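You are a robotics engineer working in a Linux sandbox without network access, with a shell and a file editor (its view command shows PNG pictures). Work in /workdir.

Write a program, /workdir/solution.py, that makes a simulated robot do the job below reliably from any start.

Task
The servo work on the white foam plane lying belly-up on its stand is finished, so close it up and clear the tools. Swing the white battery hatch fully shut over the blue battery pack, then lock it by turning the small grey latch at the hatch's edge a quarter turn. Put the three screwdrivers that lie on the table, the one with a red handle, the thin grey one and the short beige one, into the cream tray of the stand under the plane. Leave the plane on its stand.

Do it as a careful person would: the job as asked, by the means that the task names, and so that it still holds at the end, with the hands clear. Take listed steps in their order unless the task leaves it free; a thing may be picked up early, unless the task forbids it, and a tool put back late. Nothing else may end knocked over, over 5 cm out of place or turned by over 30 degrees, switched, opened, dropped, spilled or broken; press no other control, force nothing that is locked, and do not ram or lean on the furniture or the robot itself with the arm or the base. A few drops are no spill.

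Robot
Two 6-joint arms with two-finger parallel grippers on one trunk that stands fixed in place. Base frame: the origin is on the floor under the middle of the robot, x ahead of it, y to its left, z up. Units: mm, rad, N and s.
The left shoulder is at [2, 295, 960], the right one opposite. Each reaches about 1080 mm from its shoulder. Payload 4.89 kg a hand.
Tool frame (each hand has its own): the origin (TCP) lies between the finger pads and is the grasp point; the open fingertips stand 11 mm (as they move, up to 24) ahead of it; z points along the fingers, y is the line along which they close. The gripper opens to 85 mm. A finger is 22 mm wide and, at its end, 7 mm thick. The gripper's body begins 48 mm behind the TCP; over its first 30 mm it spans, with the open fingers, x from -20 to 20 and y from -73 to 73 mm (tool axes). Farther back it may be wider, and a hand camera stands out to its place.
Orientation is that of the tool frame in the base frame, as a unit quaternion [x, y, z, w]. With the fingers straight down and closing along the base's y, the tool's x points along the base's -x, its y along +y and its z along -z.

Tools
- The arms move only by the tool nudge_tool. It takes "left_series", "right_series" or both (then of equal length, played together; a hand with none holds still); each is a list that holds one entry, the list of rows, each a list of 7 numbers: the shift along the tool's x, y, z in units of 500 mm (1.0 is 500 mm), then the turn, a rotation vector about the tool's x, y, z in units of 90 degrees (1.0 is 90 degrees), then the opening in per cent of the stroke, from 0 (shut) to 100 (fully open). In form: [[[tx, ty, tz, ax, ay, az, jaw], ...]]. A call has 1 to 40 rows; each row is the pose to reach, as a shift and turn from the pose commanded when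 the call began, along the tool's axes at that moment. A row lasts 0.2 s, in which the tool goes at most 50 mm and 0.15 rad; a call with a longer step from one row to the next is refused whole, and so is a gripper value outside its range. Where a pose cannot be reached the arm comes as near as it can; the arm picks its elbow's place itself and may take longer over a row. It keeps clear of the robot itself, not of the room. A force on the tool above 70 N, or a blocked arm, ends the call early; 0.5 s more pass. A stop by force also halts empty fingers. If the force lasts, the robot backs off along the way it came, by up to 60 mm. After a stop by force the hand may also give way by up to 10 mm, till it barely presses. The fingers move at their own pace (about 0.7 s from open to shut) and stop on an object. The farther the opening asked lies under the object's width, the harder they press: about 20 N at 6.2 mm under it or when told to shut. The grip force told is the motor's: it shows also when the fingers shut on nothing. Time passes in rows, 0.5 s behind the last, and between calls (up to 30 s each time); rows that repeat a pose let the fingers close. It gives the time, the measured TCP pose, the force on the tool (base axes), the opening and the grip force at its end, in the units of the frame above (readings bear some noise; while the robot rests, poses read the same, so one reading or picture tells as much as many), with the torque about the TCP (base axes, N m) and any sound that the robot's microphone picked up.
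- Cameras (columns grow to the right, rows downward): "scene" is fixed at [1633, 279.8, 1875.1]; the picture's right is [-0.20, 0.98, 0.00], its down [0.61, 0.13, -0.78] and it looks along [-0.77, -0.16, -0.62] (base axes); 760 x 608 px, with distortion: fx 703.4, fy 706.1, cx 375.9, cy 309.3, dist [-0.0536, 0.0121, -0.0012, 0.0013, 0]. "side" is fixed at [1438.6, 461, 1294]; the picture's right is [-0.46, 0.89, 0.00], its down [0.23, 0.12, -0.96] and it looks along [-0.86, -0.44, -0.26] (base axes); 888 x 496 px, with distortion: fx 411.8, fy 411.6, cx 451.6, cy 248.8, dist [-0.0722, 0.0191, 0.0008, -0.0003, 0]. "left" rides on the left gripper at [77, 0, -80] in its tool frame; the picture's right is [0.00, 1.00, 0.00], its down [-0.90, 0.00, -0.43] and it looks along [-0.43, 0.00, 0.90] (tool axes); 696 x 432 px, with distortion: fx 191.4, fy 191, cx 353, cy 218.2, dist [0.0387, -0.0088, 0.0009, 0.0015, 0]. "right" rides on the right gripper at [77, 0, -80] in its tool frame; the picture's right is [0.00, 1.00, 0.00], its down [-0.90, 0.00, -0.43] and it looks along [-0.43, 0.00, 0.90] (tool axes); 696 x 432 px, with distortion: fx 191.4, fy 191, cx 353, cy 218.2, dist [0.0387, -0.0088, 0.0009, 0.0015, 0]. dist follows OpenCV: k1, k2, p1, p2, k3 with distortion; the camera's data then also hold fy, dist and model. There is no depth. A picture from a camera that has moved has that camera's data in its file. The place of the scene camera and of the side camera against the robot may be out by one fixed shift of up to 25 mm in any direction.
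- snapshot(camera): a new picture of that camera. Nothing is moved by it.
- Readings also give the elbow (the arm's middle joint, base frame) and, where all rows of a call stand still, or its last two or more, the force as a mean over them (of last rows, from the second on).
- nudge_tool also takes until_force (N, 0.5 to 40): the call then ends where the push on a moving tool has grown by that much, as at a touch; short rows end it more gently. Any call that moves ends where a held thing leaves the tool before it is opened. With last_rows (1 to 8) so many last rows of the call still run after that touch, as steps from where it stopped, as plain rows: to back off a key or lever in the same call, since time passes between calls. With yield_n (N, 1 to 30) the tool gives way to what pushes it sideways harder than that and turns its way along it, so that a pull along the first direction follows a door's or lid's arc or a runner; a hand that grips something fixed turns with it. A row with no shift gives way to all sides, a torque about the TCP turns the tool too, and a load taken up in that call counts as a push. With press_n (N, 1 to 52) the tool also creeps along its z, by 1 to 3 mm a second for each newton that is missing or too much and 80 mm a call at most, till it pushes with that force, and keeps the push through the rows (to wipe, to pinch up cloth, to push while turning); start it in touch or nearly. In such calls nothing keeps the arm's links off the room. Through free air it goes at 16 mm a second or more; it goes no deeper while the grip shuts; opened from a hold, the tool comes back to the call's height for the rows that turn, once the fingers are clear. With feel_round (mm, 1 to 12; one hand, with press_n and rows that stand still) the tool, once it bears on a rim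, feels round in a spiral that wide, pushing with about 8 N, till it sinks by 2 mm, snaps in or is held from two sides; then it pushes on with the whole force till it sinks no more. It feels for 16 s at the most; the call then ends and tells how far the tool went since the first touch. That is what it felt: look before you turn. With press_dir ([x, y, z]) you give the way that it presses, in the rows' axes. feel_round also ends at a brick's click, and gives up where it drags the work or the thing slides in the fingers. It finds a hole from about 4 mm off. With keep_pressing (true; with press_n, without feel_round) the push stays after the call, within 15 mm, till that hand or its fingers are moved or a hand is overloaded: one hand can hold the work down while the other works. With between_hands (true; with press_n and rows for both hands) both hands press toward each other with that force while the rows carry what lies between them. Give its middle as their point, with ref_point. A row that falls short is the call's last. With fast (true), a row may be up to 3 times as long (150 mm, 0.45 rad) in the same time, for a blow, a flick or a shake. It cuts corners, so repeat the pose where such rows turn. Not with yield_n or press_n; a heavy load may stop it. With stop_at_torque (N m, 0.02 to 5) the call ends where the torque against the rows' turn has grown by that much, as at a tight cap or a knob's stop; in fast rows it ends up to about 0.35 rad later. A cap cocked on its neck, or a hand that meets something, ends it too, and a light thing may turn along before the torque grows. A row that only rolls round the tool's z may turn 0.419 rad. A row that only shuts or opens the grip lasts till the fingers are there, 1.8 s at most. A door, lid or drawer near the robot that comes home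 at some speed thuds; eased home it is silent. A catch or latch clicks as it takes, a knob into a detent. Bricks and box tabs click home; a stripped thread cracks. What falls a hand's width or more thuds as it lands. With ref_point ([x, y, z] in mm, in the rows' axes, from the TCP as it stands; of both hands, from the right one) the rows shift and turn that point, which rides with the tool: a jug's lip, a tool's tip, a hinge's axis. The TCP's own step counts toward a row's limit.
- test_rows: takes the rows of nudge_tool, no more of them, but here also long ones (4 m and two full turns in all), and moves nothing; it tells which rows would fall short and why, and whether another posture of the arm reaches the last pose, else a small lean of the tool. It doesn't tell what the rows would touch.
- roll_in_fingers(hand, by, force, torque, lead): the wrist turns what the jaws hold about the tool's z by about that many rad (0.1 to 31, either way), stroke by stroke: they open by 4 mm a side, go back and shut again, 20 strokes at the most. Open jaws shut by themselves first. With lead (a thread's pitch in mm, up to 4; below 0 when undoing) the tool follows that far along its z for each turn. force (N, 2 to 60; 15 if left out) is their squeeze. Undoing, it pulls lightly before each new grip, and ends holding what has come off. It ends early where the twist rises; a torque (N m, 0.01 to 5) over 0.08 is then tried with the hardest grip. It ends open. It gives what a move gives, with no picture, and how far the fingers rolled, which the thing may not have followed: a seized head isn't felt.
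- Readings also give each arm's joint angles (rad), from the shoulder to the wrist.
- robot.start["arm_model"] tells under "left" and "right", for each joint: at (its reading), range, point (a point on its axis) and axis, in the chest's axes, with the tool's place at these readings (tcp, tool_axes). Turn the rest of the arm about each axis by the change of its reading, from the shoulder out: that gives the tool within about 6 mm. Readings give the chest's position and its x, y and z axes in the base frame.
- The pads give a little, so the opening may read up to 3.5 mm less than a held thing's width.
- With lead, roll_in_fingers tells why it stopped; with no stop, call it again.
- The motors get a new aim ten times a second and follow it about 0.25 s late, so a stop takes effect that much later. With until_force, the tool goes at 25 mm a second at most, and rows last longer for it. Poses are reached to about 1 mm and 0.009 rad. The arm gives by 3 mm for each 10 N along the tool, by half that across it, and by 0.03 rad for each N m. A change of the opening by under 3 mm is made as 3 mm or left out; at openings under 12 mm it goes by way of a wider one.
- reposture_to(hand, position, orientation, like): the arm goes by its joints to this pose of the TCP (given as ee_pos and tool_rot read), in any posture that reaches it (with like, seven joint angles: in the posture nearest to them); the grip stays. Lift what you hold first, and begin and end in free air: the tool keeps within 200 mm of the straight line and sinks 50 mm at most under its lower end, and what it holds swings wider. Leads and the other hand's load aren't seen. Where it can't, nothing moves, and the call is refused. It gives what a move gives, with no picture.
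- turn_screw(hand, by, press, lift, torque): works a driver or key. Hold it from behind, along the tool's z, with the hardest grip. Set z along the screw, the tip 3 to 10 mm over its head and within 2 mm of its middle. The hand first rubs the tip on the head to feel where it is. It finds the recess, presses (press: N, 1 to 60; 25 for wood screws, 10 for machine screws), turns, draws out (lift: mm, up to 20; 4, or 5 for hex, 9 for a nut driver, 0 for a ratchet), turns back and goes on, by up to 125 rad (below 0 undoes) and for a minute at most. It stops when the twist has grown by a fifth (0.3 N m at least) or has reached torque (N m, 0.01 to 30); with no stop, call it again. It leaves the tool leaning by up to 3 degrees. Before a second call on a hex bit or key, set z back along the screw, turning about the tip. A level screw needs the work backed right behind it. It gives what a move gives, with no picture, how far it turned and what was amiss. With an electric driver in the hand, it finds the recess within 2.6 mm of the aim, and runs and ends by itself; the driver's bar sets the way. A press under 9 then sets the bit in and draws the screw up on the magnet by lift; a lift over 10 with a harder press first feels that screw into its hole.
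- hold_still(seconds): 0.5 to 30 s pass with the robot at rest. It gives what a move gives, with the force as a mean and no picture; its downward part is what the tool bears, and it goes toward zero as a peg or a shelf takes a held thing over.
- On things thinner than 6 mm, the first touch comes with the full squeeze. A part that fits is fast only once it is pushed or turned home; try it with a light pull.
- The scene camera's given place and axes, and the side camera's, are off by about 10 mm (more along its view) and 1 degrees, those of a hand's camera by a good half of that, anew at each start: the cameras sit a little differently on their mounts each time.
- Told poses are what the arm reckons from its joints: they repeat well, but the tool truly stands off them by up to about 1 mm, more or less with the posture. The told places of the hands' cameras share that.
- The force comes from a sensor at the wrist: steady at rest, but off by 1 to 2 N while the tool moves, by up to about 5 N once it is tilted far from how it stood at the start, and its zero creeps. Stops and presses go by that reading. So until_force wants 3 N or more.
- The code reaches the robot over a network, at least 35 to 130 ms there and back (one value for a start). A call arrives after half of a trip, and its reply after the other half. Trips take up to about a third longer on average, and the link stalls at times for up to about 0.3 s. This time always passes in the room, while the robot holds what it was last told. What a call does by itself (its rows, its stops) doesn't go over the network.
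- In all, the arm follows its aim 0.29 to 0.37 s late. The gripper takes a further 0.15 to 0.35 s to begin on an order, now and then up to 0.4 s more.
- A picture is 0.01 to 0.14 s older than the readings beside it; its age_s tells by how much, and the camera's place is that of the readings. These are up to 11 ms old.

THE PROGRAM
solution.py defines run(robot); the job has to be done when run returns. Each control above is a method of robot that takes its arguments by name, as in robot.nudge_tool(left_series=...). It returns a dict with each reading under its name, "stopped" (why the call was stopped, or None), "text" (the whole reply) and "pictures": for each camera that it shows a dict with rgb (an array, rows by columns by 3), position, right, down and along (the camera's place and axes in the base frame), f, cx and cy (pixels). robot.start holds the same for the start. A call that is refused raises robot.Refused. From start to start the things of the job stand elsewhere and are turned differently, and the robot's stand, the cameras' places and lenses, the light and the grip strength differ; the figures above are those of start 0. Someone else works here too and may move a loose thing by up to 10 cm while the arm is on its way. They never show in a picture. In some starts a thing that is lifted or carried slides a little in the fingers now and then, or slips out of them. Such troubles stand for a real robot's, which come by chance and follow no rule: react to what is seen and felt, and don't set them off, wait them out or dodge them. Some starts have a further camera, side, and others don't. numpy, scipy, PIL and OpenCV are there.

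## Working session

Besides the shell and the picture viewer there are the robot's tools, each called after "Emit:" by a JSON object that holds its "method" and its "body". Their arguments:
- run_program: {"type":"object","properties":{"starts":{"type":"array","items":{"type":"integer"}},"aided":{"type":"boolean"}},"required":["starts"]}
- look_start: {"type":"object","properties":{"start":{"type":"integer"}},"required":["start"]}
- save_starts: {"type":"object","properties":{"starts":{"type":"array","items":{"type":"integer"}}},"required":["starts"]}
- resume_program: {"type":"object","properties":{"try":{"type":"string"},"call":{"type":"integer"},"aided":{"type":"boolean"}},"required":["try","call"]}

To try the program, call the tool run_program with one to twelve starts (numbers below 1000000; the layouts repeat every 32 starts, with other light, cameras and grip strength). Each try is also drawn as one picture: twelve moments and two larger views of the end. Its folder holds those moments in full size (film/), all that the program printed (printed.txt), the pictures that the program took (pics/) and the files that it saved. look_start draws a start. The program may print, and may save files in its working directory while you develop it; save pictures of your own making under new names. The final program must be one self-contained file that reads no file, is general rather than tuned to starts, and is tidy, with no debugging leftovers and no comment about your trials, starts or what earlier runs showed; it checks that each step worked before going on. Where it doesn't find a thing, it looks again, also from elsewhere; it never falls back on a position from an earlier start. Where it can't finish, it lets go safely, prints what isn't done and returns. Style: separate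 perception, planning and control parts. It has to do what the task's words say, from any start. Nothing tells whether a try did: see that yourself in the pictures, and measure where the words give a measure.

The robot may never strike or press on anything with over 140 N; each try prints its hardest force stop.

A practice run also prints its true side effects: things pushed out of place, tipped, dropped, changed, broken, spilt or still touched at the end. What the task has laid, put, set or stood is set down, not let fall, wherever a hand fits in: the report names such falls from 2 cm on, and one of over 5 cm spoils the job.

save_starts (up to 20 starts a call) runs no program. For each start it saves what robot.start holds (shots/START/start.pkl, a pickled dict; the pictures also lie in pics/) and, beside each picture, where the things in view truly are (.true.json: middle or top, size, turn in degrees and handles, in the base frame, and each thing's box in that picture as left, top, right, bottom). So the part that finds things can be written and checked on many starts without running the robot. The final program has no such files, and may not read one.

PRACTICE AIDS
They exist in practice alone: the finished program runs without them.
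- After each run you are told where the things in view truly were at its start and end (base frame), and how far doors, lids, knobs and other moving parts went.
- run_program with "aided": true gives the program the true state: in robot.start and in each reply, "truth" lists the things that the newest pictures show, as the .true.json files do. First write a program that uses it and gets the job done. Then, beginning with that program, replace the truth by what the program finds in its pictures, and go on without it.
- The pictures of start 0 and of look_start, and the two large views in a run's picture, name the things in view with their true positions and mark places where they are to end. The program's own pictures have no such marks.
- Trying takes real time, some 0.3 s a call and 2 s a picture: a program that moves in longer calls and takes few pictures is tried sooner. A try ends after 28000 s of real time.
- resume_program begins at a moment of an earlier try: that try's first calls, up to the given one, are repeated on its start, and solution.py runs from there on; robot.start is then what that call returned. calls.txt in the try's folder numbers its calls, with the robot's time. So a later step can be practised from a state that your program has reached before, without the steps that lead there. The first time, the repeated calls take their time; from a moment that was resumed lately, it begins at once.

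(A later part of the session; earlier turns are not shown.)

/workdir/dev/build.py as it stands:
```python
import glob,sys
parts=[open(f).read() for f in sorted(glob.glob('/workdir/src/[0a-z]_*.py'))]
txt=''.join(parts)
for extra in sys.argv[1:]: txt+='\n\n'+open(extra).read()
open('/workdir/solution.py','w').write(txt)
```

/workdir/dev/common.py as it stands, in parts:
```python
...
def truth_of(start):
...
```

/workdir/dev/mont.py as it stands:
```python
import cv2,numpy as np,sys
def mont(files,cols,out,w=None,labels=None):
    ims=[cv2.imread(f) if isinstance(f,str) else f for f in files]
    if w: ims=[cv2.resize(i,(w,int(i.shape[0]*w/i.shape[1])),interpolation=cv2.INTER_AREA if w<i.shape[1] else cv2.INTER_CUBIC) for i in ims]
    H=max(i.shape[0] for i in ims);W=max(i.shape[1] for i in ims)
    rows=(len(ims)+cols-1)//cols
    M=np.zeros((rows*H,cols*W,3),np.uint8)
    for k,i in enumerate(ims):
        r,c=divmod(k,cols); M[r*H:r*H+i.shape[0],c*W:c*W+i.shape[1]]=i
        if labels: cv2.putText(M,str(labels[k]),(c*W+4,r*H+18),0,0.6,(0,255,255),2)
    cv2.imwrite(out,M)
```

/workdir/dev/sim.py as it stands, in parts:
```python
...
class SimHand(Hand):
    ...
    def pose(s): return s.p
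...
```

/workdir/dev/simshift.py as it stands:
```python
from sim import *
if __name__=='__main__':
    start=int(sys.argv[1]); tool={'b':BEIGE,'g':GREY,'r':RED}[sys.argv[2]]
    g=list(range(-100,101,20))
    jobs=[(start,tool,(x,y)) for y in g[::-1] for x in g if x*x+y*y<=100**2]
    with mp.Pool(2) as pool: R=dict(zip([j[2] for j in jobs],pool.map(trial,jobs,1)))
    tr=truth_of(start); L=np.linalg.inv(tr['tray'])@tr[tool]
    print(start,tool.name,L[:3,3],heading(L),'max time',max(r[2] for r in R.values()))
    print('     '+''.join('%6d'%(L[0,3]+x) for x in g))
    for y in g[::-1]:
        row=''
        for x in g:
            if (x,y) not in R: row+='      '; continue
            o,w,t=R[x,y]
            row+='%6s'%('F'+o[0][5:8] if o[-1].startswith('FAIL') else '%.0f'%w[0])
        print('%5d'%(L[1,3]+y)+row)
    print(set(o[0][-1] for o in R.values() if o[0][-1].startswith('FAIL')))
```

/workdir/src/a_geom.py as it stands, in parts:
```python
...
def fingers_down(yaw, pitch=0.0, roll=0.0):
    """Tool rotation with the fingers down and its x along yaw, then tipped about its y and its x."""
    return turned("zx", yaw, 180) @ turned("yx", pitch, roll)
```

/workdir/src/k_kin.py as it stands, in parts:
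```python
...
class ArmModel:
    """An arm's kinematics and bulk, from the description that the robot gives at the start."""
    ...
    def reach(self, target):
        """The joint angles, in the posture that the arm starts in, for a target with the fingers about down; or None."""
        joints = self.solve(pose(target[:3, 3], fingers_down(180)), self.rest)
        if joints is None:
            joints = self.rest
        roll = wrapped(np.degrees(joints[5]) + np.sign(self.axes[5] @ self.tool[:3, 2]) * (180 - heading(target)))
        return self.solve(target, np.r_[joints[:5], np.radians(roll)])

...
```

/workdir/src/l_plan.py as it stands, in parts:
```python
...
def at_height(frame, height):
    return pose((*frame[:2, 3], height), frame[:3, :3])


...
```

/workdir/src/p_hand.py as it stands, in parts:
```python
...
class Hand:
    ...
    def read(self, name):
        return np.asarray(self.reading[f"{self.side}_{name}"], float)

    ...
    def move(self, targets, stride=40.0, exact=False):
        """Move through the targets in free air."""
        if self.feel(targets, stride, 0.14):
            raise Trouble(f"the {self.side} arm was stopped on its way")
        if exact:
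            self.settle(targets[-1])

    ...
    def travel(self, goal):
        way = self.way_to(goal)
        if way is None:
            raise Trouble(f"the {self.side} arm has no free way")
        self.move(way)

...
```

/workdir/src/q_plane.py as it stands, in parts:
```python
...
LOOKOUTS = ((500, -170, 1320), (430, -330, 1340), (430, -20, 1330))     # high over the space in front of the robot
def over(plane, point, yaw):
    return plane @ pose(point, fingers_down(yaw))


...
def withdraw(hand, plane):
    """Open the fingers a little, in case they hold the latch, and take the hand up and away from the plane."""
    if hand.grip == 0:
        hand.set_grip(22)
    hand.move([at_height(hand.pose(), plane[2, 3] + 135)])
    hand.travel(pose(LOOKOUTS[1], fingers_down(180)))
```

View /workdir/runs/011_start32/film.png

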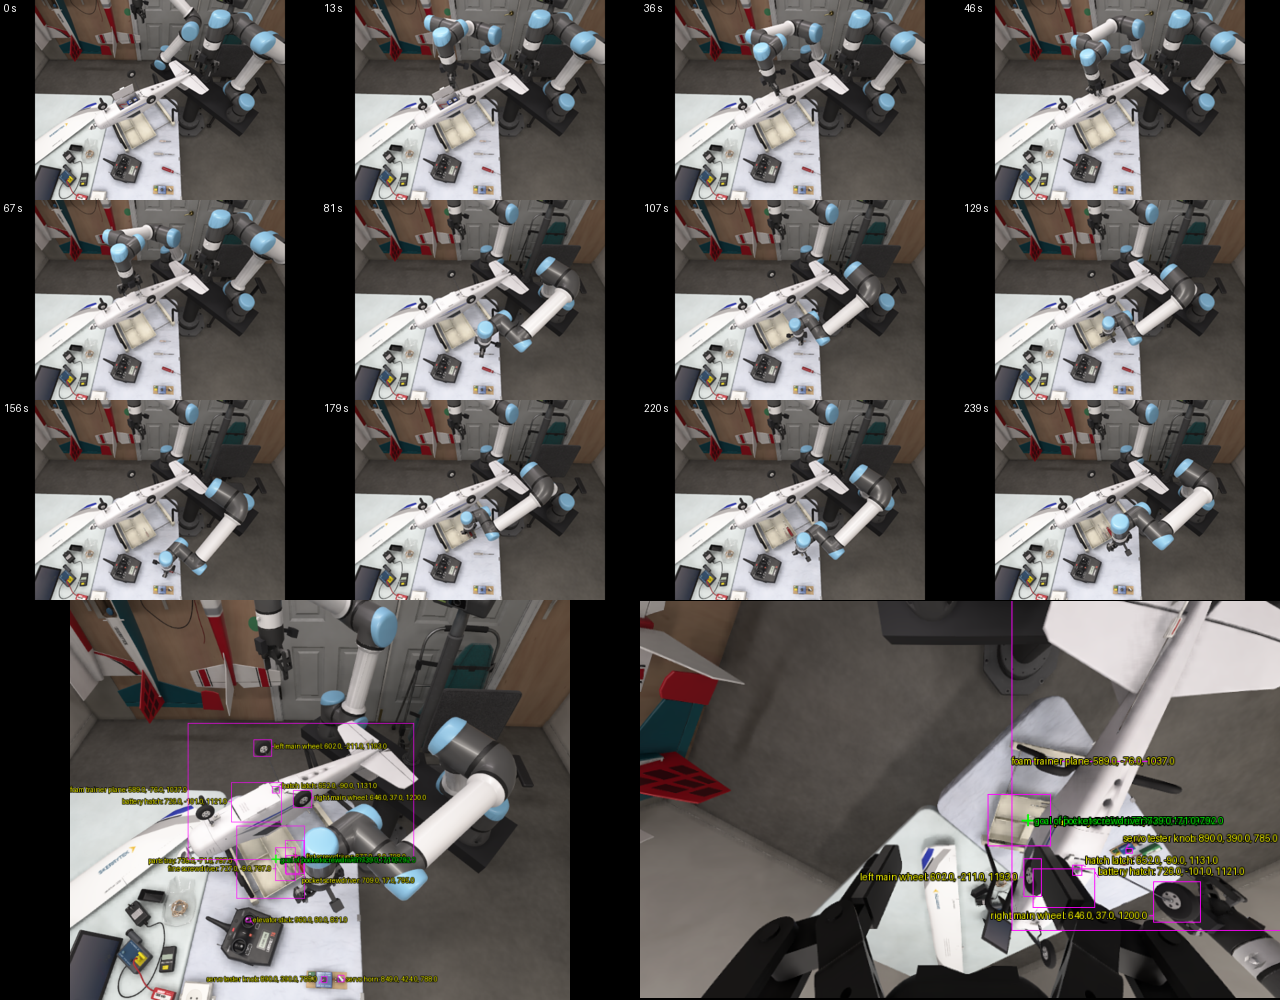

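```bash
cd /workdir && sed -n 1,60p runs/011_start32/calls.txt | cut -c1-160 | sed -n 28,48p; ls runs/011_start32 runs/011_start32/pics | head -30; cat > dev/t.py <<'EOF'
from common import *
st=pickle.load(open('shots/0/start.pkl','rb')); arm=ArmModel(st,'right'); P=truth_of(0)['plane']
print(arm.low,arm.high)
for z in (80,100,120,135,160):
    print(z,arm.reach(over(P,(35,10,z),270)),arm.reach(over(P,(20,-30,z),270)))
EOF
python3 dev/t.py
```

```text
28 55.8 s nudge_tool
29 58.8 s nudge_tool
30 60.3 s nudge_tool
31 62.2 s nudge_tool
32 62.3 s snapshot
33 63.7 s nudge_tool
34 63.8 s snapshot
35 67.2 s nudge_tool
36 67.3 s snapshot
37 68.8 s nudge_tool
38 71.7 s nudge_tool
39 75.5 s nudge_tool
40 75.6 s snapshot
41 78.9 s nudge_tool
42 79.1 s snapshot
43 81.3 s nudge_tool
44 81.4 s snapshot
45 83.6 s nudge_tool
46 83.7 s snapshot
47 95.9 s nudge_tool
48 96.0 s snapshot
runs/011_start32:
calls.txt
film
film.png
notes.txt
pics
printed.txt
snaps.txt
solution.py

runs/011_start32/pics:
000_left.json
000_left.png
000_right.json
000_right.png
000_scene.json
000_scene.png
000_side.json
000_side.png
002_right.json
002_right.png
005_right.json
005_right.png
007_right.json
007_right.png
010_right.json
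010_right.png
012_right.json
012_right.png
015_right.json
[-2.91 -1.6   0.3  -1.09 -2.91 -2.99] [2.91 1.89 2.8  4.7  2.91 2.99]
80 [ 0.28  0.59  0.62  1.18  1.53 -1.11] [ 0.24  0.47  0.82  1.25  1.53 -1.16]
100 [ 0.28  0.63  0.51  1.1   1.53 -1.12] [ 0.24  0.49  0.73  1.19  1.53 -1.16]
120 [ 0.28  0.68  0.35  1.    1.53 -1.12] [ 0.24  0.52  0.63  1.11  1.53 -1.16]
135 None [ 0.23  0.55  0.54  1.05  1.53 -1.16]
160 None [ 0.23  0.63  0.33  0.92  1.53 -1.16]
```

```bash
cd /workdir && python3 - <<'EOF'
import re
p='src/q_plane.py'; s=open(p).read()
old=s[s.index('    hand.move([at_height(hand.pose(), plane[2, 3] + 135)])'):]
new='''    hand.move([at_height(hand.pose(), max(hand.pose()[2, 3], plane[2, 3] + 80))])
    hand.travel(over(plane, (0, -10, 135), 220))
    hand.travel(pose(LOOKOUTS[1], fingers_down(180)))
'''
open(p,'w').write(s.replace(old,new))
EOF
export OMP_NUM_THREADS=1; for a in "3 b" "0 g" "3 g" "0 r" "3 r" "13 r"; do timeout 200 python3 dev/simshift.py $a; done
```

```text
3 short beige screwdriver [-125.55  199.25  -48.  ] 146.6 max time 3.3
       -225  -205  -185  -165  -145  -125  -105   -85   -65   -45   -25
  299                                  15                              
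  279                17    17    17    17     8  Fthe  Fthe            
  259          17    17    17    17    17    17    17    18  Fthe      
  239          17    17    17    17    17    17    17    17    18      
  219          17    16    15     9    21    17    17    17     8      
  199     8     8    16     3    10    16    13    14    12    12     8
  179           9     3     3    10    16    16    20    20    17      
  159           5     5     3     9    12    16    18    18    16      
  139           7     5     7     8    16    18    18    14  Fthe      
  119              Fthe     2    15    17    17    11  Fthe            
   99                                  14                              
{'FAIL the arm has no room to take it'}
0 thin grey screwdriver [-47.95 267.5  -46.2 ] 146.6 max time 2.3
       -147  -127  -107   -87   -67   -47   -27    -7    12    32    52
  367                                  24                              
  347                25    25    25    24    24    25    25            
  327          25    25    25    25    25    25    25    25    25      
  307          25    25    25    25    25    25    25    25    25      
  287          25    25    25    25    25    25    25    25    22      
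  267    25    25    25    25    25    25    25    25    22    15    15
  247          14    25    25    25    25    25    23    18    15      
  227          24    13    25    25    25    25    20    15    14      
  207          24     5     7    14    14    14    14    14     5      
  187              Fthe    12    12    12    12    12    24            
  167                                Fthe                              
{'FAIL the arm has no room to take it'}
3 thin grey screwdriver [-47.48 267.19 -46.2 ] 146.6 max time 4.9
       -147  -127  -107   -87   -67   -47   -27    -7    12    32    52
  367                                  14                              
  347                15    15    15    17    14    14    14            
  327          15    15    15    15    15    14    14     6     5      
  307          15    15    15    15    15    14     6     5     5      
  287          15    15    15    15    15    11     6     5     4      
  267    15    15    15    15    15    15     5     5     5    14     2
  247          12    15    15    15    14     5     5     3    18      
  227          14    15    15    15    13     7     5    14    17      
  207          14     8     7    14    13     6     5    14    16      
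  187              Fthe    11    11    14    14    14    14            
  167                                Fthe                              
{'FAIL the arm has no room to take it'}
0 red screwdriver [-46.61 397.39 -44.5 ] 128.6 max time 1.1
       -146  -126  -106   -86   -66   -46   -26    -6    13    33    53
  497                                  15                              
  477                15    15    15    15    15    15    15            
  457          15    15    15    15    15    15    15    15    15      
  437          15    15    15    15    15    15    15    15    15      
  417          15    15    15    15    15    15    15    15    15      
  397    15    15    15    15    15    15    15    15    15    15    15
  377          15    15    15    15    15    15    15    15    15      
  357           5    15    15    15    15    15    15    15    15      
  337          18    18    15    15    15    15    15    15    15      
  317                18    18     5    15    15    15    15            
  297                                  18                              
set()
3 red screwdriver [-15.13 365.67 -44.5 ] 106.60000000000001 max time 3.6
       -115   -95   -75   -55   -35   -15     4    24    44    64    84
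  465                                  15                              
  445                15    15    15    15    15    15    15            
  425          15    15    15    15    15    15    15    15    15      
  405          15    15    15    15    15    15    18    17     9      
  385          15    15    15    15    15     9     9     6     6      
  365    15    15    15    15    15     9     6     6     6     6     6
  345          15    15    15     9     6     6     6     6     6      
  325          15    19    15     6     6     6     5     5     5      
  305          15    15    12    12     6     5     5     5     5      
  285                15    15    15    15     5     5    17            
  265                                  15                              
set()
13 red screwdriver [133.98 440.35 -44.5 ] -125.4 max time 8.5
         33    53    73    93   113   133   153   173   193   213   233
  540                                   5                              
  520                15    15     6     5    18    18    18            
  500          15    15    15    18     9    18    18    18    24      
  480          15    15    15    18     9    18    18    18    24      
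  460          15    15    15    18     9    18    18    18    18      
  440    15    15    15    15    15     9    18    18    18    18    20
  420          15    15    15    15     6     6    18    18    21      
  400          15    15    15    15     6     6    18    18    16      
  380          15    15    15    15     6     6    18    18    24      
  360                15    15    15     6     6    17    17            
  340                                   6                              
set()
```

```bash
cd /workdir && python3 dev/build.py dev/note.py && python3 -c "import ast;ast.parse(open('solution.py').read())"
```

```text
(no output)
```

Emit:
{"method": "run_program", "body": {"starts": [34,35,36,38,41,42,43,44,45,46,47,48]}}

```text
start 34: the program ran to its end; ended at 235 s after 111 calls; force stops 0; side effects: none; picture: runs/012_start34/film.png
truly, at the start (base frame, mm): battery hatch middle [721.0, -140.0, 1166.0], turned to 80.0 degrees (shut 0.0, open 165.0); hatch latch middle [650.0, -86.0, 1131.0], turned to 90.0 degrees (shut 0.0, open 90.0); flat screwdriver middle [823.0, 315.0, 770.0], turned -37.0 degrees; parts tray middle [741.0, -72.0, 797.0], turned 168.0 degrees; fine screwdriver middle [716.0, 232.0, 768.0], turned 135.0 degrees; pocket screwdriver middle [640.0, 166.0, 766.0], turned 135.0 degrees; elevator link adjuster middle [246.0, -55.0, 1092.0], turned to 360.0 degrees (shut 0.0, open 1080.0); elevator middle [209.0, -11.0, 1068.0], turned to 3.0 degrees (shut 0.0, open 30.0); rudder link adjuster middle [255.0, 10.0, 1033.0], turned to -360.0 degrees (shut 0.0, open 1080.0); right main wheel middle [646.0, 38.0, 1200.0], turned to -0.2 degrees (shut 0.0, open 360.0); rudder middle [181.0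, -3.0, 976.0], turned to -3.0 degrees (shut 0.0, open 35.0)
truly, at the end (base frame, mm): battery hatch middle [726.0, -100.0, 1121.0], turned to -0.0 degrees (shut 0.0, open 165.0); hatch latch middle [652.0, -90.0, 1131.0], turned to 0.1 degrees (shut 0.0, open 90.0); flat screwdriver middle [679.0, 0.0, 798.0], turned -100.0 degrees; parts tray middle [740.0, -71.0, 797.0], turned 169.0 degrees; fine screwdriver middle [730.0, -8.0, 797.0], turned -102.0 degrees; pocket screwdriver middle [710.0, 17.0, 795.0], turned -101.0 degrees; left main wheel middle [602.0, -211.0, 1193.0], turned to -0.1 degrees (shut 0.0, open 360.0); right main wheel middle [646.0, 38.0, 1200.0], turned to -0.0 degrees (shut 0.0, open 360.0); elevator trim slider middle [942.0, 111.0, 815.0], slid to 0.0 (shut -9.0, open 9.0); foam trainer plane middle [589.0, -76.0, 1037.0], turned 170.0 degrees; elevator stick middle [960.0, 80.0, 831.0], turned to -0.0 degrees (shut 0.0, open 25.0); servo tester knob middle [890.0, 390.0, 785.0], turned to -120.0 degrees (shut -120.0, open 120.0); servo horn middle [849.0, 424.0, 788.0], turned to -45.0 degrees (shut 0.0, open 60.0); transmitter power switch middle [984.0, 124.0, 814.0], slid to 11.0 (shut 0.0, open 11.0); servo tester middle [884.0, 396.0, 773.0], turned 135.0 degrees; aileron gimbal middle [960.0, 80.0, 802.0], turned to 0.0 degrees (shut 0.0, open 25.0)
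truly, parts that move: battery hatch turns from 0 (shut) to 165 (open) degrees: 80 at the start, -0 to 80 on the way, -0 at the end; hatch latch turns from 0 (shut) to 90 (open) degrees: 90 at the start, 0.1 to 90 on the way, 0.1 at the end; elevator link adjuster turns from 0 (shut) to 1080 (open) degrees: 360 at the start, 360 to 360 on the way, 360 at the end; elevator turns from 0 (shut) to 30 (open) degrees: 3 at the start, 3 to 3.4 on the way, 3.4 at the end; rudder link adjuster turns from 0 (shut) to 1080 (open) degrees: -360 at the start, -360 to -360 on the way, -360 at the end; right main wheel turns from 0 (shut) to 360 (open) degrees: -0.2 at the start, -0.2 to -0 on the way, -0 at the end; rudder turns from 0 (shut) to 35 (open) degrees: -3 at the start, -3 to -3 on the way, -3 at the end; left main wheel turns from 0 (shut) to 360 (open) degrees: -0.2 at the start, -0.2 to -0.1 on the way, -0.1 at the end
The hatch is shut and locked, and the three screwdrivers lie in the tray.

start 35: the program ran to its end; ended at 243 s after 112 calls; force stops 0; side effects: none; picture: runs/012_start35/film.png
truly, at the start (base frame, mm): battery hatch middle [686.0, -105.0, 1166.0], turned to 80.0 degrees (shut 0.0, open 165.0); hatch latch middle [615.0, -51.0, 1131.0], turned to 90.0 degrees (shut 0.0, open 90.0); flat screwdriver middle [761.0, 363.0, 770.0], turned 95.0 degrees; parts tray middle [705.0, -36.0, 797.0], turned 168.0 degrees; fine screwdriver middle [681.0, 267.0, 768.0], turned 135.0 degrees; pocket screwdriver middle [605.0, 202.0, 766.0], turned 135.0 degrees; left main wheel middle [567.0, -175.0, 1194.0], turned to -0.2 degrees (shut 0.0, open 360.0); elevator link adjuster middle [211.0, -20.0, 1092.0], turned to 360.0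 degrees (shut 0.0, open 1080.0); right main wheel middle [611.0, 73.0, 1200.0], turned to -0.2 degrees (shut 0.0, open 360.0); elevator middle [173.0, 25.0, 1068.0], turned to 3.0 degrees (shut 0.0, open 30.0); rudder link adjuster middle [219.0, 45.0, 1033.0], turned to -360.0 degrees (shut 0.0, open 1080.0); foam trainer plane middle [554.0, -41.0, 1037.0], turned 170.0 degrees; battery strap middle [656.0, -80.0, 1086.0], its own corners [[661.0, -94.0, 1064.0], [645.0, -92.0, 1065.0], [653.0, -53.0, 1090.0], [669.0, -56.0, 1089.0]], 79% lying open; battery pack middle [659.0, -72.0, 1074.0], turned 170.0 degrees; battery lead middle [732.0, -85.0, 1089.0]; rudder middle [146.0, 33.0, 976.0], turned to -3.0 degrees (shut 0.0, open 35.0)
truly, at the end (base frame, mm): battery hatch middle [691.0, -65.0, 1121.0], turned to -0.0 degrees (shut 0.0, open 165.0); hatch latch middle [617.0, -54.0, 1131.0], turned to 0.3 degrees (shut 0.0, open 90.0); flat screwdriver middle [644.0, 35.0, 798.0], turned -101.0 degrees; parts tray middle [704.0, -35.0, 797.0], turned 169.0 degrees; fine screwdriver middle [695.0, 27.0, 797.0], turned -102.0 degrees; pocket screwdriver middle [674.0, 56.0, 795.0], turned -103.0 degrees; left main wheel middle [567.0, -175.0, 1193.0], turned to -0.1 degrees (shut 0.0, open 360.0); right main wheel middle [611.0, 73.0, 1200.0], turned to -0.0 degrees (shut 0.0, open 360.0); elevator trim slider middle [907.0, 146.0, 815.0], slid to 0.0 (shut -9.0, open 9.0); foam trainer plane middle [554.0, -41.0, 1037.0], turned 170.0 degrees; elevator stick middle [925.0, 115.0, 831.0], turned to -0.0 degrees (shut 0.0, open 25.0); servo tester knob middle [855.0, 425.0, 785.0], turned to -120.0 degrees (shut -120.0, open 120.0); servo horn middle [813.0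, 459.0, 788.0], turned to -45.0 degrees (shut 0.0, open 60.0); transmitter power switch middle [949.0, 159.0, 814.0], slid to 11.0 (shut 0.0, open 11.0); servo tester middle [849.0, 431.0, 773.0], turned 135.0 degrees; aileron gimbal middle [925.0, 115.0, 802.0], turned to 0.0 degrees (shut 0.0, open 25.0)
truly, parts that move: battery hatch turns from 0 (shut) to 165 (open) degrees: 80 at the start, -0 to 80 on the way, -0 at the end; hatch latch turns from 0 (shut) to 90 (open) degrees: 90 at the start, 0.3 to 90 on the way, 0.3 at the end; left main wheel turns from 0 (shut) to 360 (open) degrees: -0.2 at the start, -0.2 to -0.1 on the way, -0.1 at the end; elevator link adjuster turns from 0 (shut) to 1080 (open) degrees: 360 at the start, 360 to 360 on the way, 360 at the end; right main wheel turns from 0 (shut) to 360 (open) degrees: -0.2 at the start, -0.2 to -0 on the way, -0 at the end; elevator turns from 0 (shut) to 30 (open) degrees: 3 at the start, 3 to 3.4 on the way, 3.4 at the end; rudder link adjuster turns from 0 (shut) to 1080 (open) degrees: -360 at the start, -360 to -360 on the way, -360 at the end; rudder turns from 0 (shut) to 35 (open) degrees: -3 at the start, -3 to -3 on the way, -3 at the end
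The hatch is shut and locked, and the three screwdrivers lie in the tray.

start 36: the program ran to its end; ended at 226 s after 110 calls; force stops 0; side effects: none; picture: runs/012_start36/film.png
truly, at the start (base frame, mm): battery hatch middle [721.0, -140.0, 1166.0], turned to 80.0 degrees (shut 0.0, open 165.0); hatch latch middle [650.0, -86.0, 1131.0], turned to 90.0 degrees (shut 0.0, open 90.0); flat screwdriver middle [871.0, 311.0, 770.0], turned -56.0 degrees; parts tray middle [741.0, -72.0, 797.0], turned 168.0 degrees; fine screwdriver middle [716.0, 232.0, 768.0], turned 135.0 degrees; pocket screwdriver middle [640.0, 166.0, 766.0], turned 135.0 degrees; left main wheel middle [603.0, -210.0, 1194.0], turned to -0.2 degrees (shut 0.0, open 360.0); elevator link adjuster middle [246.0, -55.0, 1092.0], turned to 360.0 degrees (shut 0.0, open 1080.0); elevator middle [209.0, -11.0, 1068.0], turned to 3.0 degrees (shut 0.0, open 30.0); rudder link adjuster middle [255.0, 10.0, 1033.0], turned to -360.0 degrees (shut 0.0, open 1080.0); right main wheel middle [646.0, 38.0, 1200.0], turned to -0.2 degrees (shut 0.0, open 360.0); rudder middle [181.0, -3.0, 976.0], turned to -3.0 degrees (shut 0.0, open 35.0); foam trainer plane middle [589.0, -76.0, 1037.0], turned 170.0 degrees; battery strap middle [692.0, -115.0, 1086.0], its own corners [[696.0, -130.0, 1064.0], [680.0, -127.0, 1065.0], [688.0, -88.0, 1090.0], [704.0, -91.0, 1089.0]], 79% lying open
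truly, at the end (base frame, mm): battery hatch middle [725.0, -100.0, 1121.0], turned to -0.0 degrees (shut 0.0, open 165.0); hatch latch middle [651.0, -89.0, 1131.0], turned to 0.2 degrees (shut 0.0, open 90.0); flat screwdriver middle [682.0, -1.0, 798.0], turned -100.0 degrees; parts tray middle [739.0, -71.0, 797.0], turned 169.0 degrees; fine screwdriver middle [729.0, -8.0, 797.0], turned -101.0 degrees; pocket screwdriver middle [709.0, 16.0, 795.0], turned -97.0 degrees; left main wheel middle [601.0, -210.0, 1193.0], turned to -0.1 degrees (shut 0.0, open 360.0); right main wheel middle [645.0, 38.0, 1200.0], turned to -0.1 degrees (shut 0.0, open 360.0); elevator trim slider middle [942.0, 111.0, 815.0], slid to 0.0 (shut -9.0, open 9.0); foam trainer plane middle [588.0, -76.0, 1037.0], turned 170.0 degrees; elevator stick middle [960.0, 80.0, 831.0], turned to -0.0 degrees (shut 0.0, open 25.0); servo tester knob middle [890.0, 390.0, 785.0], turned to -120.0 degrees (shut -120.0, open 120.0); servo horn middle [849.0, 424.0, 788.0], turned to -45.0 degrees (shut 0.0, open 60.0); transmitter power switch middle [984.0, 124.0, 814.0], slid to 11.0 (shut 0.0, open 11.0); servo tester middle [884.0, 396.0, 773.0], turned 135.0 degrees; aileron gimbal middle [960.0, 80.0, 802.0], turned to 0.0 degrees (shut 0.0, open 25.0)
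truly, parts that move: battery hatch turns from 0 (shut) to 165 (open) degrees: 80 at the start, -0 to 80 on the way, -0 at the end; hatch latch turns from 0 (shut) to 90 (open) degrees: 90 at the start, 0.2 to 90 on the way, 0.2 at the end; left main wheel turns from 0 (shut) to 360 (open) degrees: -0.2 at the start, -0.2 to -0.1 on the way, -0.1 at the end; elevator link adjuster turns from 0 (shut) to 1080 (open) degrees: 360 at the start, 360 to 360 on the way, 360 at the end; elevator turns from 0 (shut) to 30 (open) degrees: 3 at the start, 3 to 3.4 on the way, 3.4 at the end; rudder link adjuster turns from 0 (shut) to 1080 (open) degrees: -360 at the start, -360 to -360 on the way, -360 at the end; right main wheel turns from 0 (shut) to 360 (open) degrees: -0.2 at the start, -0.2 to -0.1 on the way, -0.1 at the end; rudder turns from 0 (shut) to 35 (open) degrees: -3 at the start, -3 to -3 on the way, -3 at the end
The hatch is shut and locked, and the three screwdrivers lie in the tray.

start 38: the program ran to its end; ended at 261 s after 131 calls; force stops 0; side effects: none; picture: runs/012_start38/film.png
truly, at the start (base frame, mm): battery hatch middle [721.0, -140.0, 1166.0], turned to 80.0 degrees (shut 0.0, open 165.0); hatch latch middle [650.0, -86.0, 1131.0], turned to 90.0 degrees (shut 0.0, open 90.0); flat screwdriver middle [836.0, 278.0, 770.0], turned 6.0 degrees; parts tray middle [741.0, -72.0, 797.0], turned 168.0 degrees; fine screwdriver middle [716.0, 232.0, 768.0], turned 135.0 degrees; pocket screwdriver middle [640.0, 166.0, 766.0], turned 135.0 degrees; elevator link adjuster middle [246.0, -55.0, 1092.0], turned to 360.0 degrees (shut 0.0, open 1080.0); left main wheel middle [603.0, -210.0, 1194.0], turned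 to -0.2 degrees (shut 0.0, open 360.0); elevator middle [209.0, -11.0, 1068.0], turned to 3.0 degrees (shut 0.0, open 30.0); right main wheel middle [646.0, 38.0, 1200.0], turned to -0.2 degrees (shut 0.0, open 360.0); rudder link adjuster middle [255.0, 10.0, 1033.0], turned to -360.0 degrees (shut 0.0, open 1080.0); foam trainer plane middle [589.0, -76.0, 1037.0], turned 170.0 degrees; battery strap middle [692.0, -115.0, 1086.0], its own corners [[696.0, -130.0, 1064.0], [680.0, -127.0, 1065.0], [688.0, -88.0, 1090.0], [704.0, -91.0, 1089.0]], 79% lying open; hook-and-loop tab middle [698.0, -79.0, 1087.0], turned 170.0 degrees; battery pack middle [694.0, -108.0, 1074.0], turned 170.0 degrees; rudder middle [181.0, -3.0, 976.0], turned to -3.0 degrees (shut 0.0, open 35.0)
truly, at the end (base frame, mm): battery hatch middle [726.0, -101.0, 1121.0], turned to -0.0 degrees (shut 0.0, open 165.0); hatch latch middle [652.0, -90.0, 1131.0], turned to 0.6 degrees (shut 0.0, open 90.0); flat screwdriver middle [680.0, -2.0, 798.0], turned -100.0 degrees; parts tray middle [740.0, -71.0, 797.0], turned 169.0 degrees; fine screwdriver middle [716.0, 232.0, 768.0], turned 135.0 degrees; pocket screwdriver middle [719.0, 25.0, 795.0], turned -98.0 degrees; left main wheel middle [603.0, -211.0, 1192.0], turned to -0.2 degrees (shut 0.0, open 360.0); right main wheel middle [646.0, 37.0, 1200.0], turned to -0.2 degrees (shut 0.0, open 360.0); elevator trim slider middle [942.0, 111.0, 815.0], slid to 0.0 (shut -9.0, open 9.0); foam trainer plane middle [589.0, -76.0, 1037.0], turned 170.0 degrees; elevator stick middle [960.0, 80.0, 831.0], turned to -0.0 degrees (shut 0.0, open 25.0); servo tester knob middle [890.0, 390.0, 785.0], turned to -120.0 degrees (shut -120.0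, open 120.0); servo horn middle [849.0, 424.0, 788.0], turned to -45.0 degrees (shut 0.0, open 60.0); transmitter power switch middle [984.0, 124.0, 814.0], slid to 11.0 (shut 0.0, open 11.0); servo tester middle [884.0, 396.0, 773.0], turned 135.0 degrees; aileron gimbal middle [960.0, 80.0, 802.0], turned to 0.0 degrees (shut 0.0, open 25.0)
truly, parts that move: battery hatch turns from 0 (shut) to 165 (open) degrees: 80 at the start, -0 to 80 on the way, -0 at the end; hatch latch turns from 0 (shut) to 90 (open) degrees: 90 at the start, 0.6 to 90 on the way, 0.6 at the end; elevator link adjuster turns from 0 (shut) to 1080 (open) degrees: 360 at the start, 360 to 360 on the way, 360 at the end; left main wheel turns from 0 (shut) to 360 (open) degrees: -0.2 at the start, -0.3 to -0.2 on the way, -0.2 at the end; elevator turns from 0 (shut) to 30 (open) degrees: 3 at the start, 3 to 3.4 on the way, 3.4 at the end; right main wheel turns from 0 (shut) to 360 (open) degrees: -0.2 at the start, -0.2 to -0.1 on the way, -0.2 at the end; rudder link adjuster turns from 0 (shut) to 1080 (open) degrees: -360 at the start, -360 to -360 on the way, -360 at the end; rudder turns from 0 (shut) to 35 (open) degrees: -3 at the start, -3 to -3 on the way, -3 at the end
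Not done: putting the thin grey screwdriver into the tray: it was not found

start 41: the program ran to its end; ended at 238 s after 111 calls; force stops 0; side effects: none; picture: runs/012_start41/film.png
truly, at the start (base frame, mm): battery hatch middle [721.0, -140.0, 1166.0], turned to 80.0 degrees (shut 0.0, open 165.0); hatch latch middle [650.0, -86.0, 1131.0], turned to 90.0 degrees (shut 0.0, open 90.0); flat screwdriver middle [780.0, 337.0, 770.0], turned 97.0 degrees; parts tray middle [741.0, -72.0, 797.0], turned 168.0 degrees; fine screwdriver middle [716.0, 232.0, 768.0], turned 135.0 degrees; pocket screwdriver middle [640.0, 166.0, 766.0], turned 135.0 degrees; elevator link adjuster middle [246.0, -55.0, 1092.0], turned to 360.0 degrees (shut 0.0, open 1080.0); left main wheel middle [603.0, -210.0, 1194.0], turned to -0.2 degrees (shut 0.0, open 360.0); right main wheel middle [646.0, 38.0, 1200.0], turned to -0.2 degrees (shut 0.0, open 360.0); elevator middle [209.0, -11.0, 1068.0], turned to 3.0 degrees (shut 0.0, open 30.0); rudder link adjuster middle [255.0, 10.0, 1033.0], turned to -360.0 degrees (shut 0.0, open 1080.0); foam trainer plane middle [589.0, -76.0, 1037.0], turned 170.0 degrees; battery strap middle [692.0, -115.0, 1086.0], its own corners [[696.0, -130.0, 1064.0], [680.0, -127.0, 1065.0], [688.0, -88.0, 1090.0], [704.0, -91.0, 1089.0]], 79% lying open; rudder middle [181.0, -3.0, 976.0], turned to -3.0 degrees (shut 0.0, open 35.0); battery pack middle [694.0, -108.0, 1074.0], turned 170.0 degrees
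truly, at the end (base frame, mm): battery hatch middle [726.0, -100.0, 1121.0], turned to -0.0 degrees (shut 0.0, open 165.0); hatch latch middle [652.0, -90.0, 1131.0], turned to 0.3 degrees (shut 0.0, open 90.0); flat screwdriver middle [677.0, 0.0, 798.0], turned -101.0 degrees; parts tray middle [739.0, -71.0, 797.0], turned 169.0 degrees; fine screwdriver middle [729.0, -8.0, 797.0], turned -102.0 degrees; pocket screwdriver middle [710.0, 14.0, 795.0], turned -98.0 degrees; left main wheel middle [603.0, -210.0, 1193.0], turned to -0.1 degrees (shut 0.0, open 360.0); right main wheel middle [646.0, 38.0, 1200.0], turned to -0.0 degrees (shut 0.0, open 360.0); elevator trim slider middle [942.0, 111.0, 815.0], slid to 0.0 (shut -9.0, open 9.0); foam trainer plane middle [589.0, -76.0, 1037.0], turned 170.0 degrees; elevator stick middle [960.0, 80.0, 831.0], turned to -0.0 degrees (shut 0.0, open 25.0); servo tester knob middle [890.0, 390.0, 785.0], turned to -120.0 degrees (shut -120.0, open 120.0); servo horn middle [849.0, 424.0, 788.0], turned to -45.0 degrees (shut 0.0, open 60.0); transmitter power switch middle [984.0, 124.0, 814.0], slid to 11.0 (shut 0.0, open 11.0); servo tester middle [884.0, 396.0, 773.0], turned 135.0 degrees; aileron gimbal middle [960.0, 80.0, 802.0], turned to 0.0 degrees (shut 0.0, open 25.0)
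truly, parts that move: battery hatch turns from 0 (shut) to 165 (open) degrees: 80 at the start, -0 to 80 on the way, -0 at the end; hatch latch turns from 0 (shut) to 90 (open) degrees: 90 at the start, 0.3 to 90 on the way, 0.3 at the end; elevator link adjuster turns from 0 (shut) to 1080 (open) degrees: 360 at the start, 360 to 360 on the way, 360 at the end; left main wheel turns from 0 (shut) to 360 (open) degrees: -0.2 at the start, -0.2 to -0.1 on the way, -0.1 at the end; right main wheel turns from 0 (shut) to 360 (open) degrees: -0.2 at the start, -0.2 to -0 on the way, -0 at the end; elevator turns from 0 (shut) to 30 (open) degrees: 3 at the start, 3 to 3.4 on the way, 3.4 at the end; rudder link adjuster turns from 0 (shut) to 1080 (open) degrees: -360 at the start, -360 to -360 on the way, -360 at the end; rudder turns from 0 (shut) to 35 (open) degrees: -3 at the start, -3 to -3 on the way, -3 at the end
The hatch is shut and locked, and the three screwdrivers lie in the tray.

start 42: the program ran to its end; ended at 232 s after 111 calls; force stops 0; side effects: none; picture: runs/012_start42/film.png
truly, at the start (base frame, mm): battery hatch middle [686.0, -105.0, 1166.0], turned to 80.0 degrees (shut 0.0, open 165.0); hatch latch middle [615.0, -51.0, 1131.0], turned to 90.0 degrees (shut 0.0, open 90.0); flat screwdriver middle [740.0, 365.0, 770.0], turned 3.0 degrees; parts tray middle [705.0, -36.0, 797.0], turned 168.0 degrees; fine screwdriver middle [681.0, 267.0, 768.0], turned 135.0 degrees; pocket screwdriver middle [605.0, 202.0, 766.0], turned 135.0 degrees; left main wheel middle [567.0, -175.0, 1194.0], turned to -0.2 degrees (shut 0.0, open 360.0); right main wheel middle [611.0, 73.0, 1200.0], turned to -0.2 degrees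 (shut 0.0, open 360.0); elevator link adjuster middle [211.0, -20.0, 1092.0], turned to 360.0 degrees (shut 0.0, open 1080.0); elevator middle [173.0, 25.0, 1068.0], turned to 3.0 degrees (shut 0.0, open 30.0); rudder link adjuster middle [219.0, 45.0, 1033.0], turned to -360.0 degrees (shut 0.0, open 1080.0); foam trainer plane middle [554.0, -41.0, 1037.0], turned 170.0 degrees; battery strap middle [656.0, -80.0, 1086.0], its own corners [[661.0, -94.0, 1064.0], [645.0, -92.0, 1065.0], [653.0, -53.0, 1090.0], [669.0, -56.0, 1089.0]], 79% lying open; battery pack middle [659.0, -72.0, 1074.0], turned 170.0 degrees
truly, at the end (base frame, mm): battery hatch middle [691.0, -65.0, 1121.0], turned to -0.0 degrees (shut 0.0, open 165.0); hatch latch middle [617.0, -54.0, 1131.0], turned to 0.4 degrees (shut 0.0, open 90.0); flat screwdriver middle [638.0, 33.0, 798.0], turned -102.0 degrees; parts tray middle [703.0, -35.0, 797.0], turned 169.0 degrees; fine screwdriver middle [689.0, 26.0, 797.0], turned -102.0 degrees; pocket screwdriver middle [663.0, 51.0, 795.0], turned -101.0 degrees; left main wheel middle [567.0, -175.0, 1193.0], turned to -0.1 degrees (shut 0.0, open 360.0); right main wheel middle [611.0, 73.0, 1200.0], turned to -0.0 degrees (shut 0.0, open 360.0); elevator trim slider middle [907.0, 146.0, 815.0], slid to 0.0 (shut -9.0, open 9.0); foam trainer plane middle [554.0, -41.0, 1037.0], turned 170.0 degrees; elevator stick middle [925.0, 115.0, 831.0], turned to -0.0 degrees (shut 0.0, open 25.0); servo tester knob middle [855.0, 425.0, 785.0], turned to -120.0 degrees (shut -120.0, open 120.0); servo horn middle [813.0, 459.0, 788.0], turned to -45.0 degrees (shut 0.0, open 60.0); transmitter power switch middle [949.0, 159.0, 814.0], slid to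 11.0 (shut 0.0, open 11.0); servo tester middle [849.0, 431.0, 773.0], turned 135.0 degrees; aileron gimbal middle [925.0, 115.0, 802.0], turned to 0.0 degrees (shut 0.0, open 25.0)
truly, parts that move: battery hatch turns from 0 (shut) to 165 (open) degrees: 80 at the start, -0 to 80 on the way, -0 at the end; hatch latch turns from 0 (shut) to 90 (open) degrees: 90 at the start, 0.4 to 90 on the way, 0.4 at the end; left main wheel turns from 0 (shut) to 360 (open) degrees: -0.2 at the start, -0.2 to -0.1 on the way, -0.1 at the end; right main wheel turns from 0 (shut) to 360 (open) degrees: -0.2 at the start, -0.2 to -0 on the way, -0 at the end; elevator link adjuster turns from 0 (shut) to 1080 (open) degrees: 360 at the start, 360 to 360 on the way, 360 at the end; elevator turns from 0 (shut) to 30 (open) degrees: 3 at the start, 3 to 3.4 on the way, 3.4 at the end; rudder link adjuster turns from 0 (shut) to 1080 (open) degrees: -360 at the start, -360 to -360 on the way, -360 at the end; nose wheel turns from 0 (shut) to 360 (open) degrees: -0.2 at the start, -0.2 to -0.1 on the way, -0.1 at the end
The hatch is shut and locked, and the three screwdrivers lie in the tray.

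start 43: the program ran to its end; ended at 218 s after 111 calls; force stops 0; side effects: none; picture: runs/012_start43/film.png
truly, at the start (base frame, mm): battery hatch middle [721.0, -140.0, 1166.0], turned to 80.0 degrees (shut 0.0, open 165.0); hatch latch middle [650.0, -86.0, 1131.0], turned to 90.0 degrees (shut 0.0, open 90.0); flat screwdriver middle [820.0, 279.0, 770.0], turned -55.0 degrees; parts tray middle [741.0, -72.0, 797.0], turned 168.0 degrees; fine screwdriver middle [716.0, 232.0, 768.0], turned 135.0 degrees; pocket screwdriver middle [640.0, 166.0, 766.0], turned 135.0 degrees; elevator link adjuster middle [246.0, -55.0, 1092.0], turned to 360.0 degrees (shut 0.0, open 1080.0); left main wheel middle [603.0, -210.0, 1194.0], turned to -0.2 degrees (shut 0.0, open 360.0); elevator middle [209.0, -11.0, 1068.0], turned to 3.0 degrees (shut 0.0, open 30.0); rudder link adjuster middle [255.0, 10.0, 1033.0], turned to -360.0 degrees (shut 0.0, open 1080.0); right main wheel middle [646.0, 38.0, 1200.0], turned to -0.2 degrees (shut 0.0, open 360.0); foam trainer plane middle [589.0, -76.0, 1037.0], turned 170.0 degrees; battery strap middle [692.0, -115.0, 1086.0], its own corners [[696.0, -130.0, 1064.0], [680.0, -127.0, 1065.0], [688.0, -88.0, 1090.0], [704.0, -91.0, 1089.0]], 79% lying open; rudder middle [181.0, -3.0, 976.0], turned to -3.0 degrees (shut 0.0, open 35.0); battery pack middle [694.0, -108.0, 1074.0], turned 170.0 degrees
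truly, at the end (base frame, mm): battery hatch middle [727.0, -100.0, 1121.0], turned to -0.0 degrees (shut 0.0, open 165.0); hatch latch middle [653.0, -90.0, 1131.0], turned to 0.5 degrees (shut 0.0, open 90.0); flat screwdriver middle [679.0, -1.0, 798.0], turned -101.0 degrees; parts tray middle [740.0, -71.0, 797.0], turned 169.0 degrees; fine screwdriver middle [727.0, -7.0, 797.0], turned -102.0 degrees; pocket screwdriver middle [709.0, 17.0, 795.0], turned -100.0 degrees; left main wheel middle [603.0, -211.0, 1193.0], turned to -0.1 degrees (shut 0.0, open 360.0); right main wheel middle [646.0, 38.0, 1200.0], turned to -0.1 degrees (shut 0.0, open 360.0); elevator trim slider middle [942.0, 111.0, 815.0], slid to 0.0 (shut -9.0, open 9.0); foam trainer plane middle [589.0, -76.0, 1037.0], turned 170.0 degrees; elevator stick middle [960.0, 80.0, 831.0], turned to -0.0 degrees (shut 0.0, open 25.0); servo tester knob middle [890.0, 390.0, 785.0], turned to -120.0 degrees (shut -120.0, open 120.0); servo horn middle [849.0, 424.0, 788.0], turned to -45.0 degrees (shut 0.0, open 60.0); transmitter power switch middle [984.0, 124.0, 814.0], slid to 11.0 (shut 0.0, open 11.0); servo tester middle [884.0, 396.0, 773.0], turned 135.0 degrees; aileron gimbal middle [960.0, 80.0, 802.0], turned to 0.0 degrees (shut 0.0, open 25.0)
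truly, parts that move: battery hatch turns from 0 (shut) to 165 (open) degrees: 80 at the start, -0 to 80 on the way, -0 at the end; hatch latch turns from 0 (shut) to 90 (open) degrees: 90 at the start, 0.5 to 90 on the way, 0.5 at the end; elevator link adjuster turns from 0 (shut) to 1080 (open) degrees: 360 at the start, 360 to 360 on the way, 360 at the end; left main wheel turns from 0 (shut) to 360 (open) degrees: -0.2 at the start, -0.2 to -0.1 on the way, -0.1 at the end; elevator turns from 0 (shut) to 30 (open) degrees: 3 at the start, 3 to 3.4 on the way, 3.4 at the end; rudder link adjuster turns from 0 (shut) to 1080 (open) degrees: -360 at the start, -360 to -360 on the way, -360 at the end; right main wheel turns from 0 (shut) to 360 (open) degrees: -0.2 at the start, -0.2 to -0.1 on the way, -0.1 at the end; rudder turns from 0 (shut) to 35 (open) degrees: -3 at the start, -3 to -3 on the way, -3 at the end
The hatch is shut and locked, and the three screwdrivers lie in the tray.

start 44: the program ran to its end; ended at 307 s after 144 calls; force stops 0; side effects: none; picture: runs/012_start44/film.png
truly, at the start (base frame, mm): battery hatch middle [721.0, -140.0, 1166.0], turned to 80.0 degrees (shut 0.0, open 165.0); hatch latch middle [650.0, -86.0, 1131.0], turned to 90.0 degrees (shut 0.0, open 90.0); flat screwdriver middle [923.0, 283.0, 770.0], turned -130.0 degrees; parts tray middle [741.0, -72.0, 797.0], turned 168.0 degrees; fine screwdriver middle [716.0, 232.0, 768.0], turned 135.0 degrees; pocket screwdriver middle [640.0, 166.0, 766.0], turned 135.0 degrees; right main wheel middle [646.0, 38.0, 1200.0], turned to -0.2 degrees (shut 0.0, open 360.0); elevator link adjuster middle [246.0, -55.0, 1092.0], turned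 to 360.0 degrees (shut 0.0, open 1080.0); elevator middle [209.0, -11.0, 1068.0], turned to 3.0 degrees (shut 0.0, open 30.0); rudder middle [181.0, -3.0, 976.0], turned to -3.0 degrees (shut 0.0, open 35.0)
truly, at the end (base frame, mm): battery hatch middle [726.0, -100.0, 1121.0], turned to -0.0 degrees (shut 0.0, open 165.0); hatch latch middle [650.0, -86.0, 1131.0], turned to 90.0 degrees (shut 0.0, open 90.0); flat screwdriver middle [681.0, -2.0, 798.0], turned -101.0 degrees; parts tray middle [741.0, -70.0, 797.0], turned 168.0 degrees; fine screwdriver middle [729.0, -7.0, 797.0], turned -102.0 degrees; pocket screwdriver middle [637.0, 164.0, 766.0], turned 129.0 degrees; left main wheel middle [603.0, -210.0, 1193.0], turned to -0.1 degrees (shut 0.0, open 360.0); right main wheel middle [646.0, 38.0, 1200.0], turned to -0.1 degrees (shut 0.0, open 360.0); elevator trim slider middle [942.0, 111.0, 815.0], slid to 0.0 (shut -9.0, open 9.0); foam trainer plane middle [589.0, -76.0, 1037.0], turned 170.0 degrees; elevator stick middle [960.0, 80.0, 831.0], turned to -0.0 degrees (shut 0.0, open 25.0); servo tester knob middle [890.0, 390.0, 785.0], turned to -120.0 degrees (shut -120.0, open 120.0); servo horn middle [849.0, 424.0, 788.0], turned to -45.0 degrees (shut 0.0, open 60.0); transmitter power switch middle [984.0, 124.0, 814.0], slid to 11.0 (shut 0.0, open 11.0); servo tester middle [884.0, 396.0, 773.0], turned 135.0 degrees; aileron gimbal middle [960.0, 80.0, 802.0], turned to 0.0 degrees (shut 0.0, open 25.0)
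truly, parts that move: battery hatch turns from 0 (shut) to 165 (open) degrees: 80 at the start, -0 to 80 on the way, -0 at the end; hatch latch turns from 0 (shut) to 90 (open) degrees: 90 at the start, 90 to 90 on the way, 90 at the end; right main wheel turns from 0 (shut) to 360 (open) degrees: -0.2 at the start, -0.2 to -0.1 on the way, -0.1 at the end; elevator link adjuster turns from 0 (shut) to 1080 (open) degrees: 360 at the start, 360 to 360 on the way, 360 at the end; elevator turns from 0 (shut) to 30 (open) degrees: 3 at the start, 3 to 3.2 on the way, 3.2 at the end; rudder turns from 0 (shut) to 35 (open) degrees: -3 at the start, -3 to -3 on the way, -3 at the end; left main wheel turns from 0 (shut) to 360 (open) degrees: -0.2 at the start, -0.2 to -0.1 on the way, -0.1 at the end; nose wheel turns from 0 (shut) to 360 (open) degrees: -0.2 at the start, -0.2 to -0.2 on the way, -0.2 at the end
Not done: shutting and locking the hatch: the right arm has no free way

start 45: the program ran to its end; ended at 277 s after 147 calls; force stops 0; side effects: none; picture: runs/012_start45/film.png
truly, at the start (base frame, mm): battery hatch middle [721.0, -140.0, 1166.0], turned to 80.0 degrees (shut 0.0, open 165.0); hatch latch middle [650.0, -86.0, 1131.0], turned to 90.0 degrees (shut 0.0, open 90.0); flat screwdriver middle [933.0, 307.0, 770.0], turned -137.0 degrees; parts tray middle [741.0, -72.0, 797.0], turned 168.0 degrees; fine screwdriver middle [716.0, 232.0, 768.0], turned 135.0 degrees; pocket screwdriver middle [640.0, 166.0, 766.0], turned 135.0 degrees; left main wheel middle [603.0, -210.0, 1194.0], turned to -0.2 degrees (shut 0.0, open 360.0); elevator link adjuster middle [246.0, -55.0, 1092.0], turned to 360.0 degrees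 (shut 0.0, open 1080.0); elevator middle [209.0, -11.0, 1068.0], turned to 3.0 degrees (shut 0.0, open 30.0); rudder link adjuster middle [255.0, 10.0, 1033.0], turned to -360.0 degrees (shut 0.0, open 1080.0); right main wheel middle [646.0, 38.0, 1200.0], turned to -0.2 degrees (shut 0.0, open 360.0); foam trainer plane middle [589.0, -76.0, 1037.0], turned 170.0 degrees; battery strap middle [692.0, -115.0, 1086.0], its own corners [[696.0, -130.0, 1064.0], [680.0, -127.0, 1065.0], [688.0, -88.0, 1090.0], [704.0, -91.0, 1089.0]], 79% lying open; battery pack middle [694.0, -108.0, 1074.0], turned 170.0 degrees; rudder middle [181.0, -3.0, 976.0], turned to -3.0 degrees (shut 0.0, open 35.0)
truly, at the end (base frame, mm): battery hatch middle [726.0, -100.0, 1121.0], turned to -0.0 degrees (shut 0.0, open 165.0); hatch latch middle [652.0, -90.0, 1131.0], turned to 0.7 degrees (shut 0.0, open 90.0); flat screwdriver middle [675.0, 0.0, 798.0], turned -102.0 degrees; parts tray middle [738.0, -71.0, 797.0], turned 169.0 degrees; fine screwdriver middle [717.0, 233.0, 768.0], turned 133.0 degrees; pocket screwdriver middle [711.0, 17.0, 795.0], turned -105.0 degrees; left main wheel middle [603.0, -211.0, 1193.0], turned to -0.1 degrees (shut 0.0, open 360.0); right main wheel middle [646.0, 37.0, 1200.0], turned to -0.1 degrees (shut 0.0, open 360.0); elevator trim slider middle [942.0, 111.0, 815.0], slid to 0.0 (shut -9.0, open 9.0); foam trainer plane middle [589.0, -76.0, 1037.0], turned 170.0 degrees; elevator stick middle [960.0, 80.0, 831.0], turned to -0.0 degrees (shut 0.0, open 25.0); battery pack middle [694.0, -108.0, 1074.0], turned 170.0 degrees; servo tester knob middle [890.0, 390.0, 785.0], turned to -120.0 degrees (shut -120.0, open 120.0); servo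 horn middle [849.0, 424.0, 788.0], turned to -45.0 degrees (shut 0.0, open 60.0); transmitter power switch middle [984.0, 124.0, 814.0], slid to 11.0 (shut 0.0, open 11.0); battery strap middle [691.0, -115.0, 1085.0], its own corners [[696.0, -130.0, 1064.0], [680.0, -127.0, 1065.0], [688.0, -88.0, 1090.0], [704.0, -91.0, 1089.0]], 78% lying open
truly, parts that move: battery hatch turns from 0 (shut) to 165 (open) degrees: 80 at the start, -0 to 80 on the way, -0 at the end; hatch latch turns from 0 (shut) to 90 (open) degrees: 90 at the start, 0.7 to 90 on the way, 0.7 at the end; left main wheel turns from 0 (shut) to 360 (open) degrees: -0.2 at the start, -0.2 to -0.1 on the way, -0.1 at the end; elevator link adjuster turns from 0 (shut) to 1080 (open) degrees: 360 at the start, 360 to 360 on the way, 360 at the end; elevator turns from 0 (shut) to 30 (open) degrees: 3 at the start, 3 to 3.4 on the way, 3.4 at the end; rudder link adjuster turns from 0 (shut) to 1080 (open) degrees: -360 at the start, -360 to -360 on the way, -360 at the end; right main wheel turns from 0 (shut) to 360 (open) degrees: -0.2 at the start, -0.2 to -0.1 on the way, -0.1 at the end; rudder turns from 0 (shut) to 35 (open) degrees: -3 at the start, -3 to -3 on the way, -3 at the end
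Not done: putting the thin grey screwdriver into the tray: it was not found

start 46: the program ran to its end; ended at 234 s after 110 calls; force stops 0; side effects: none; picture: runs/012_start46/film.png
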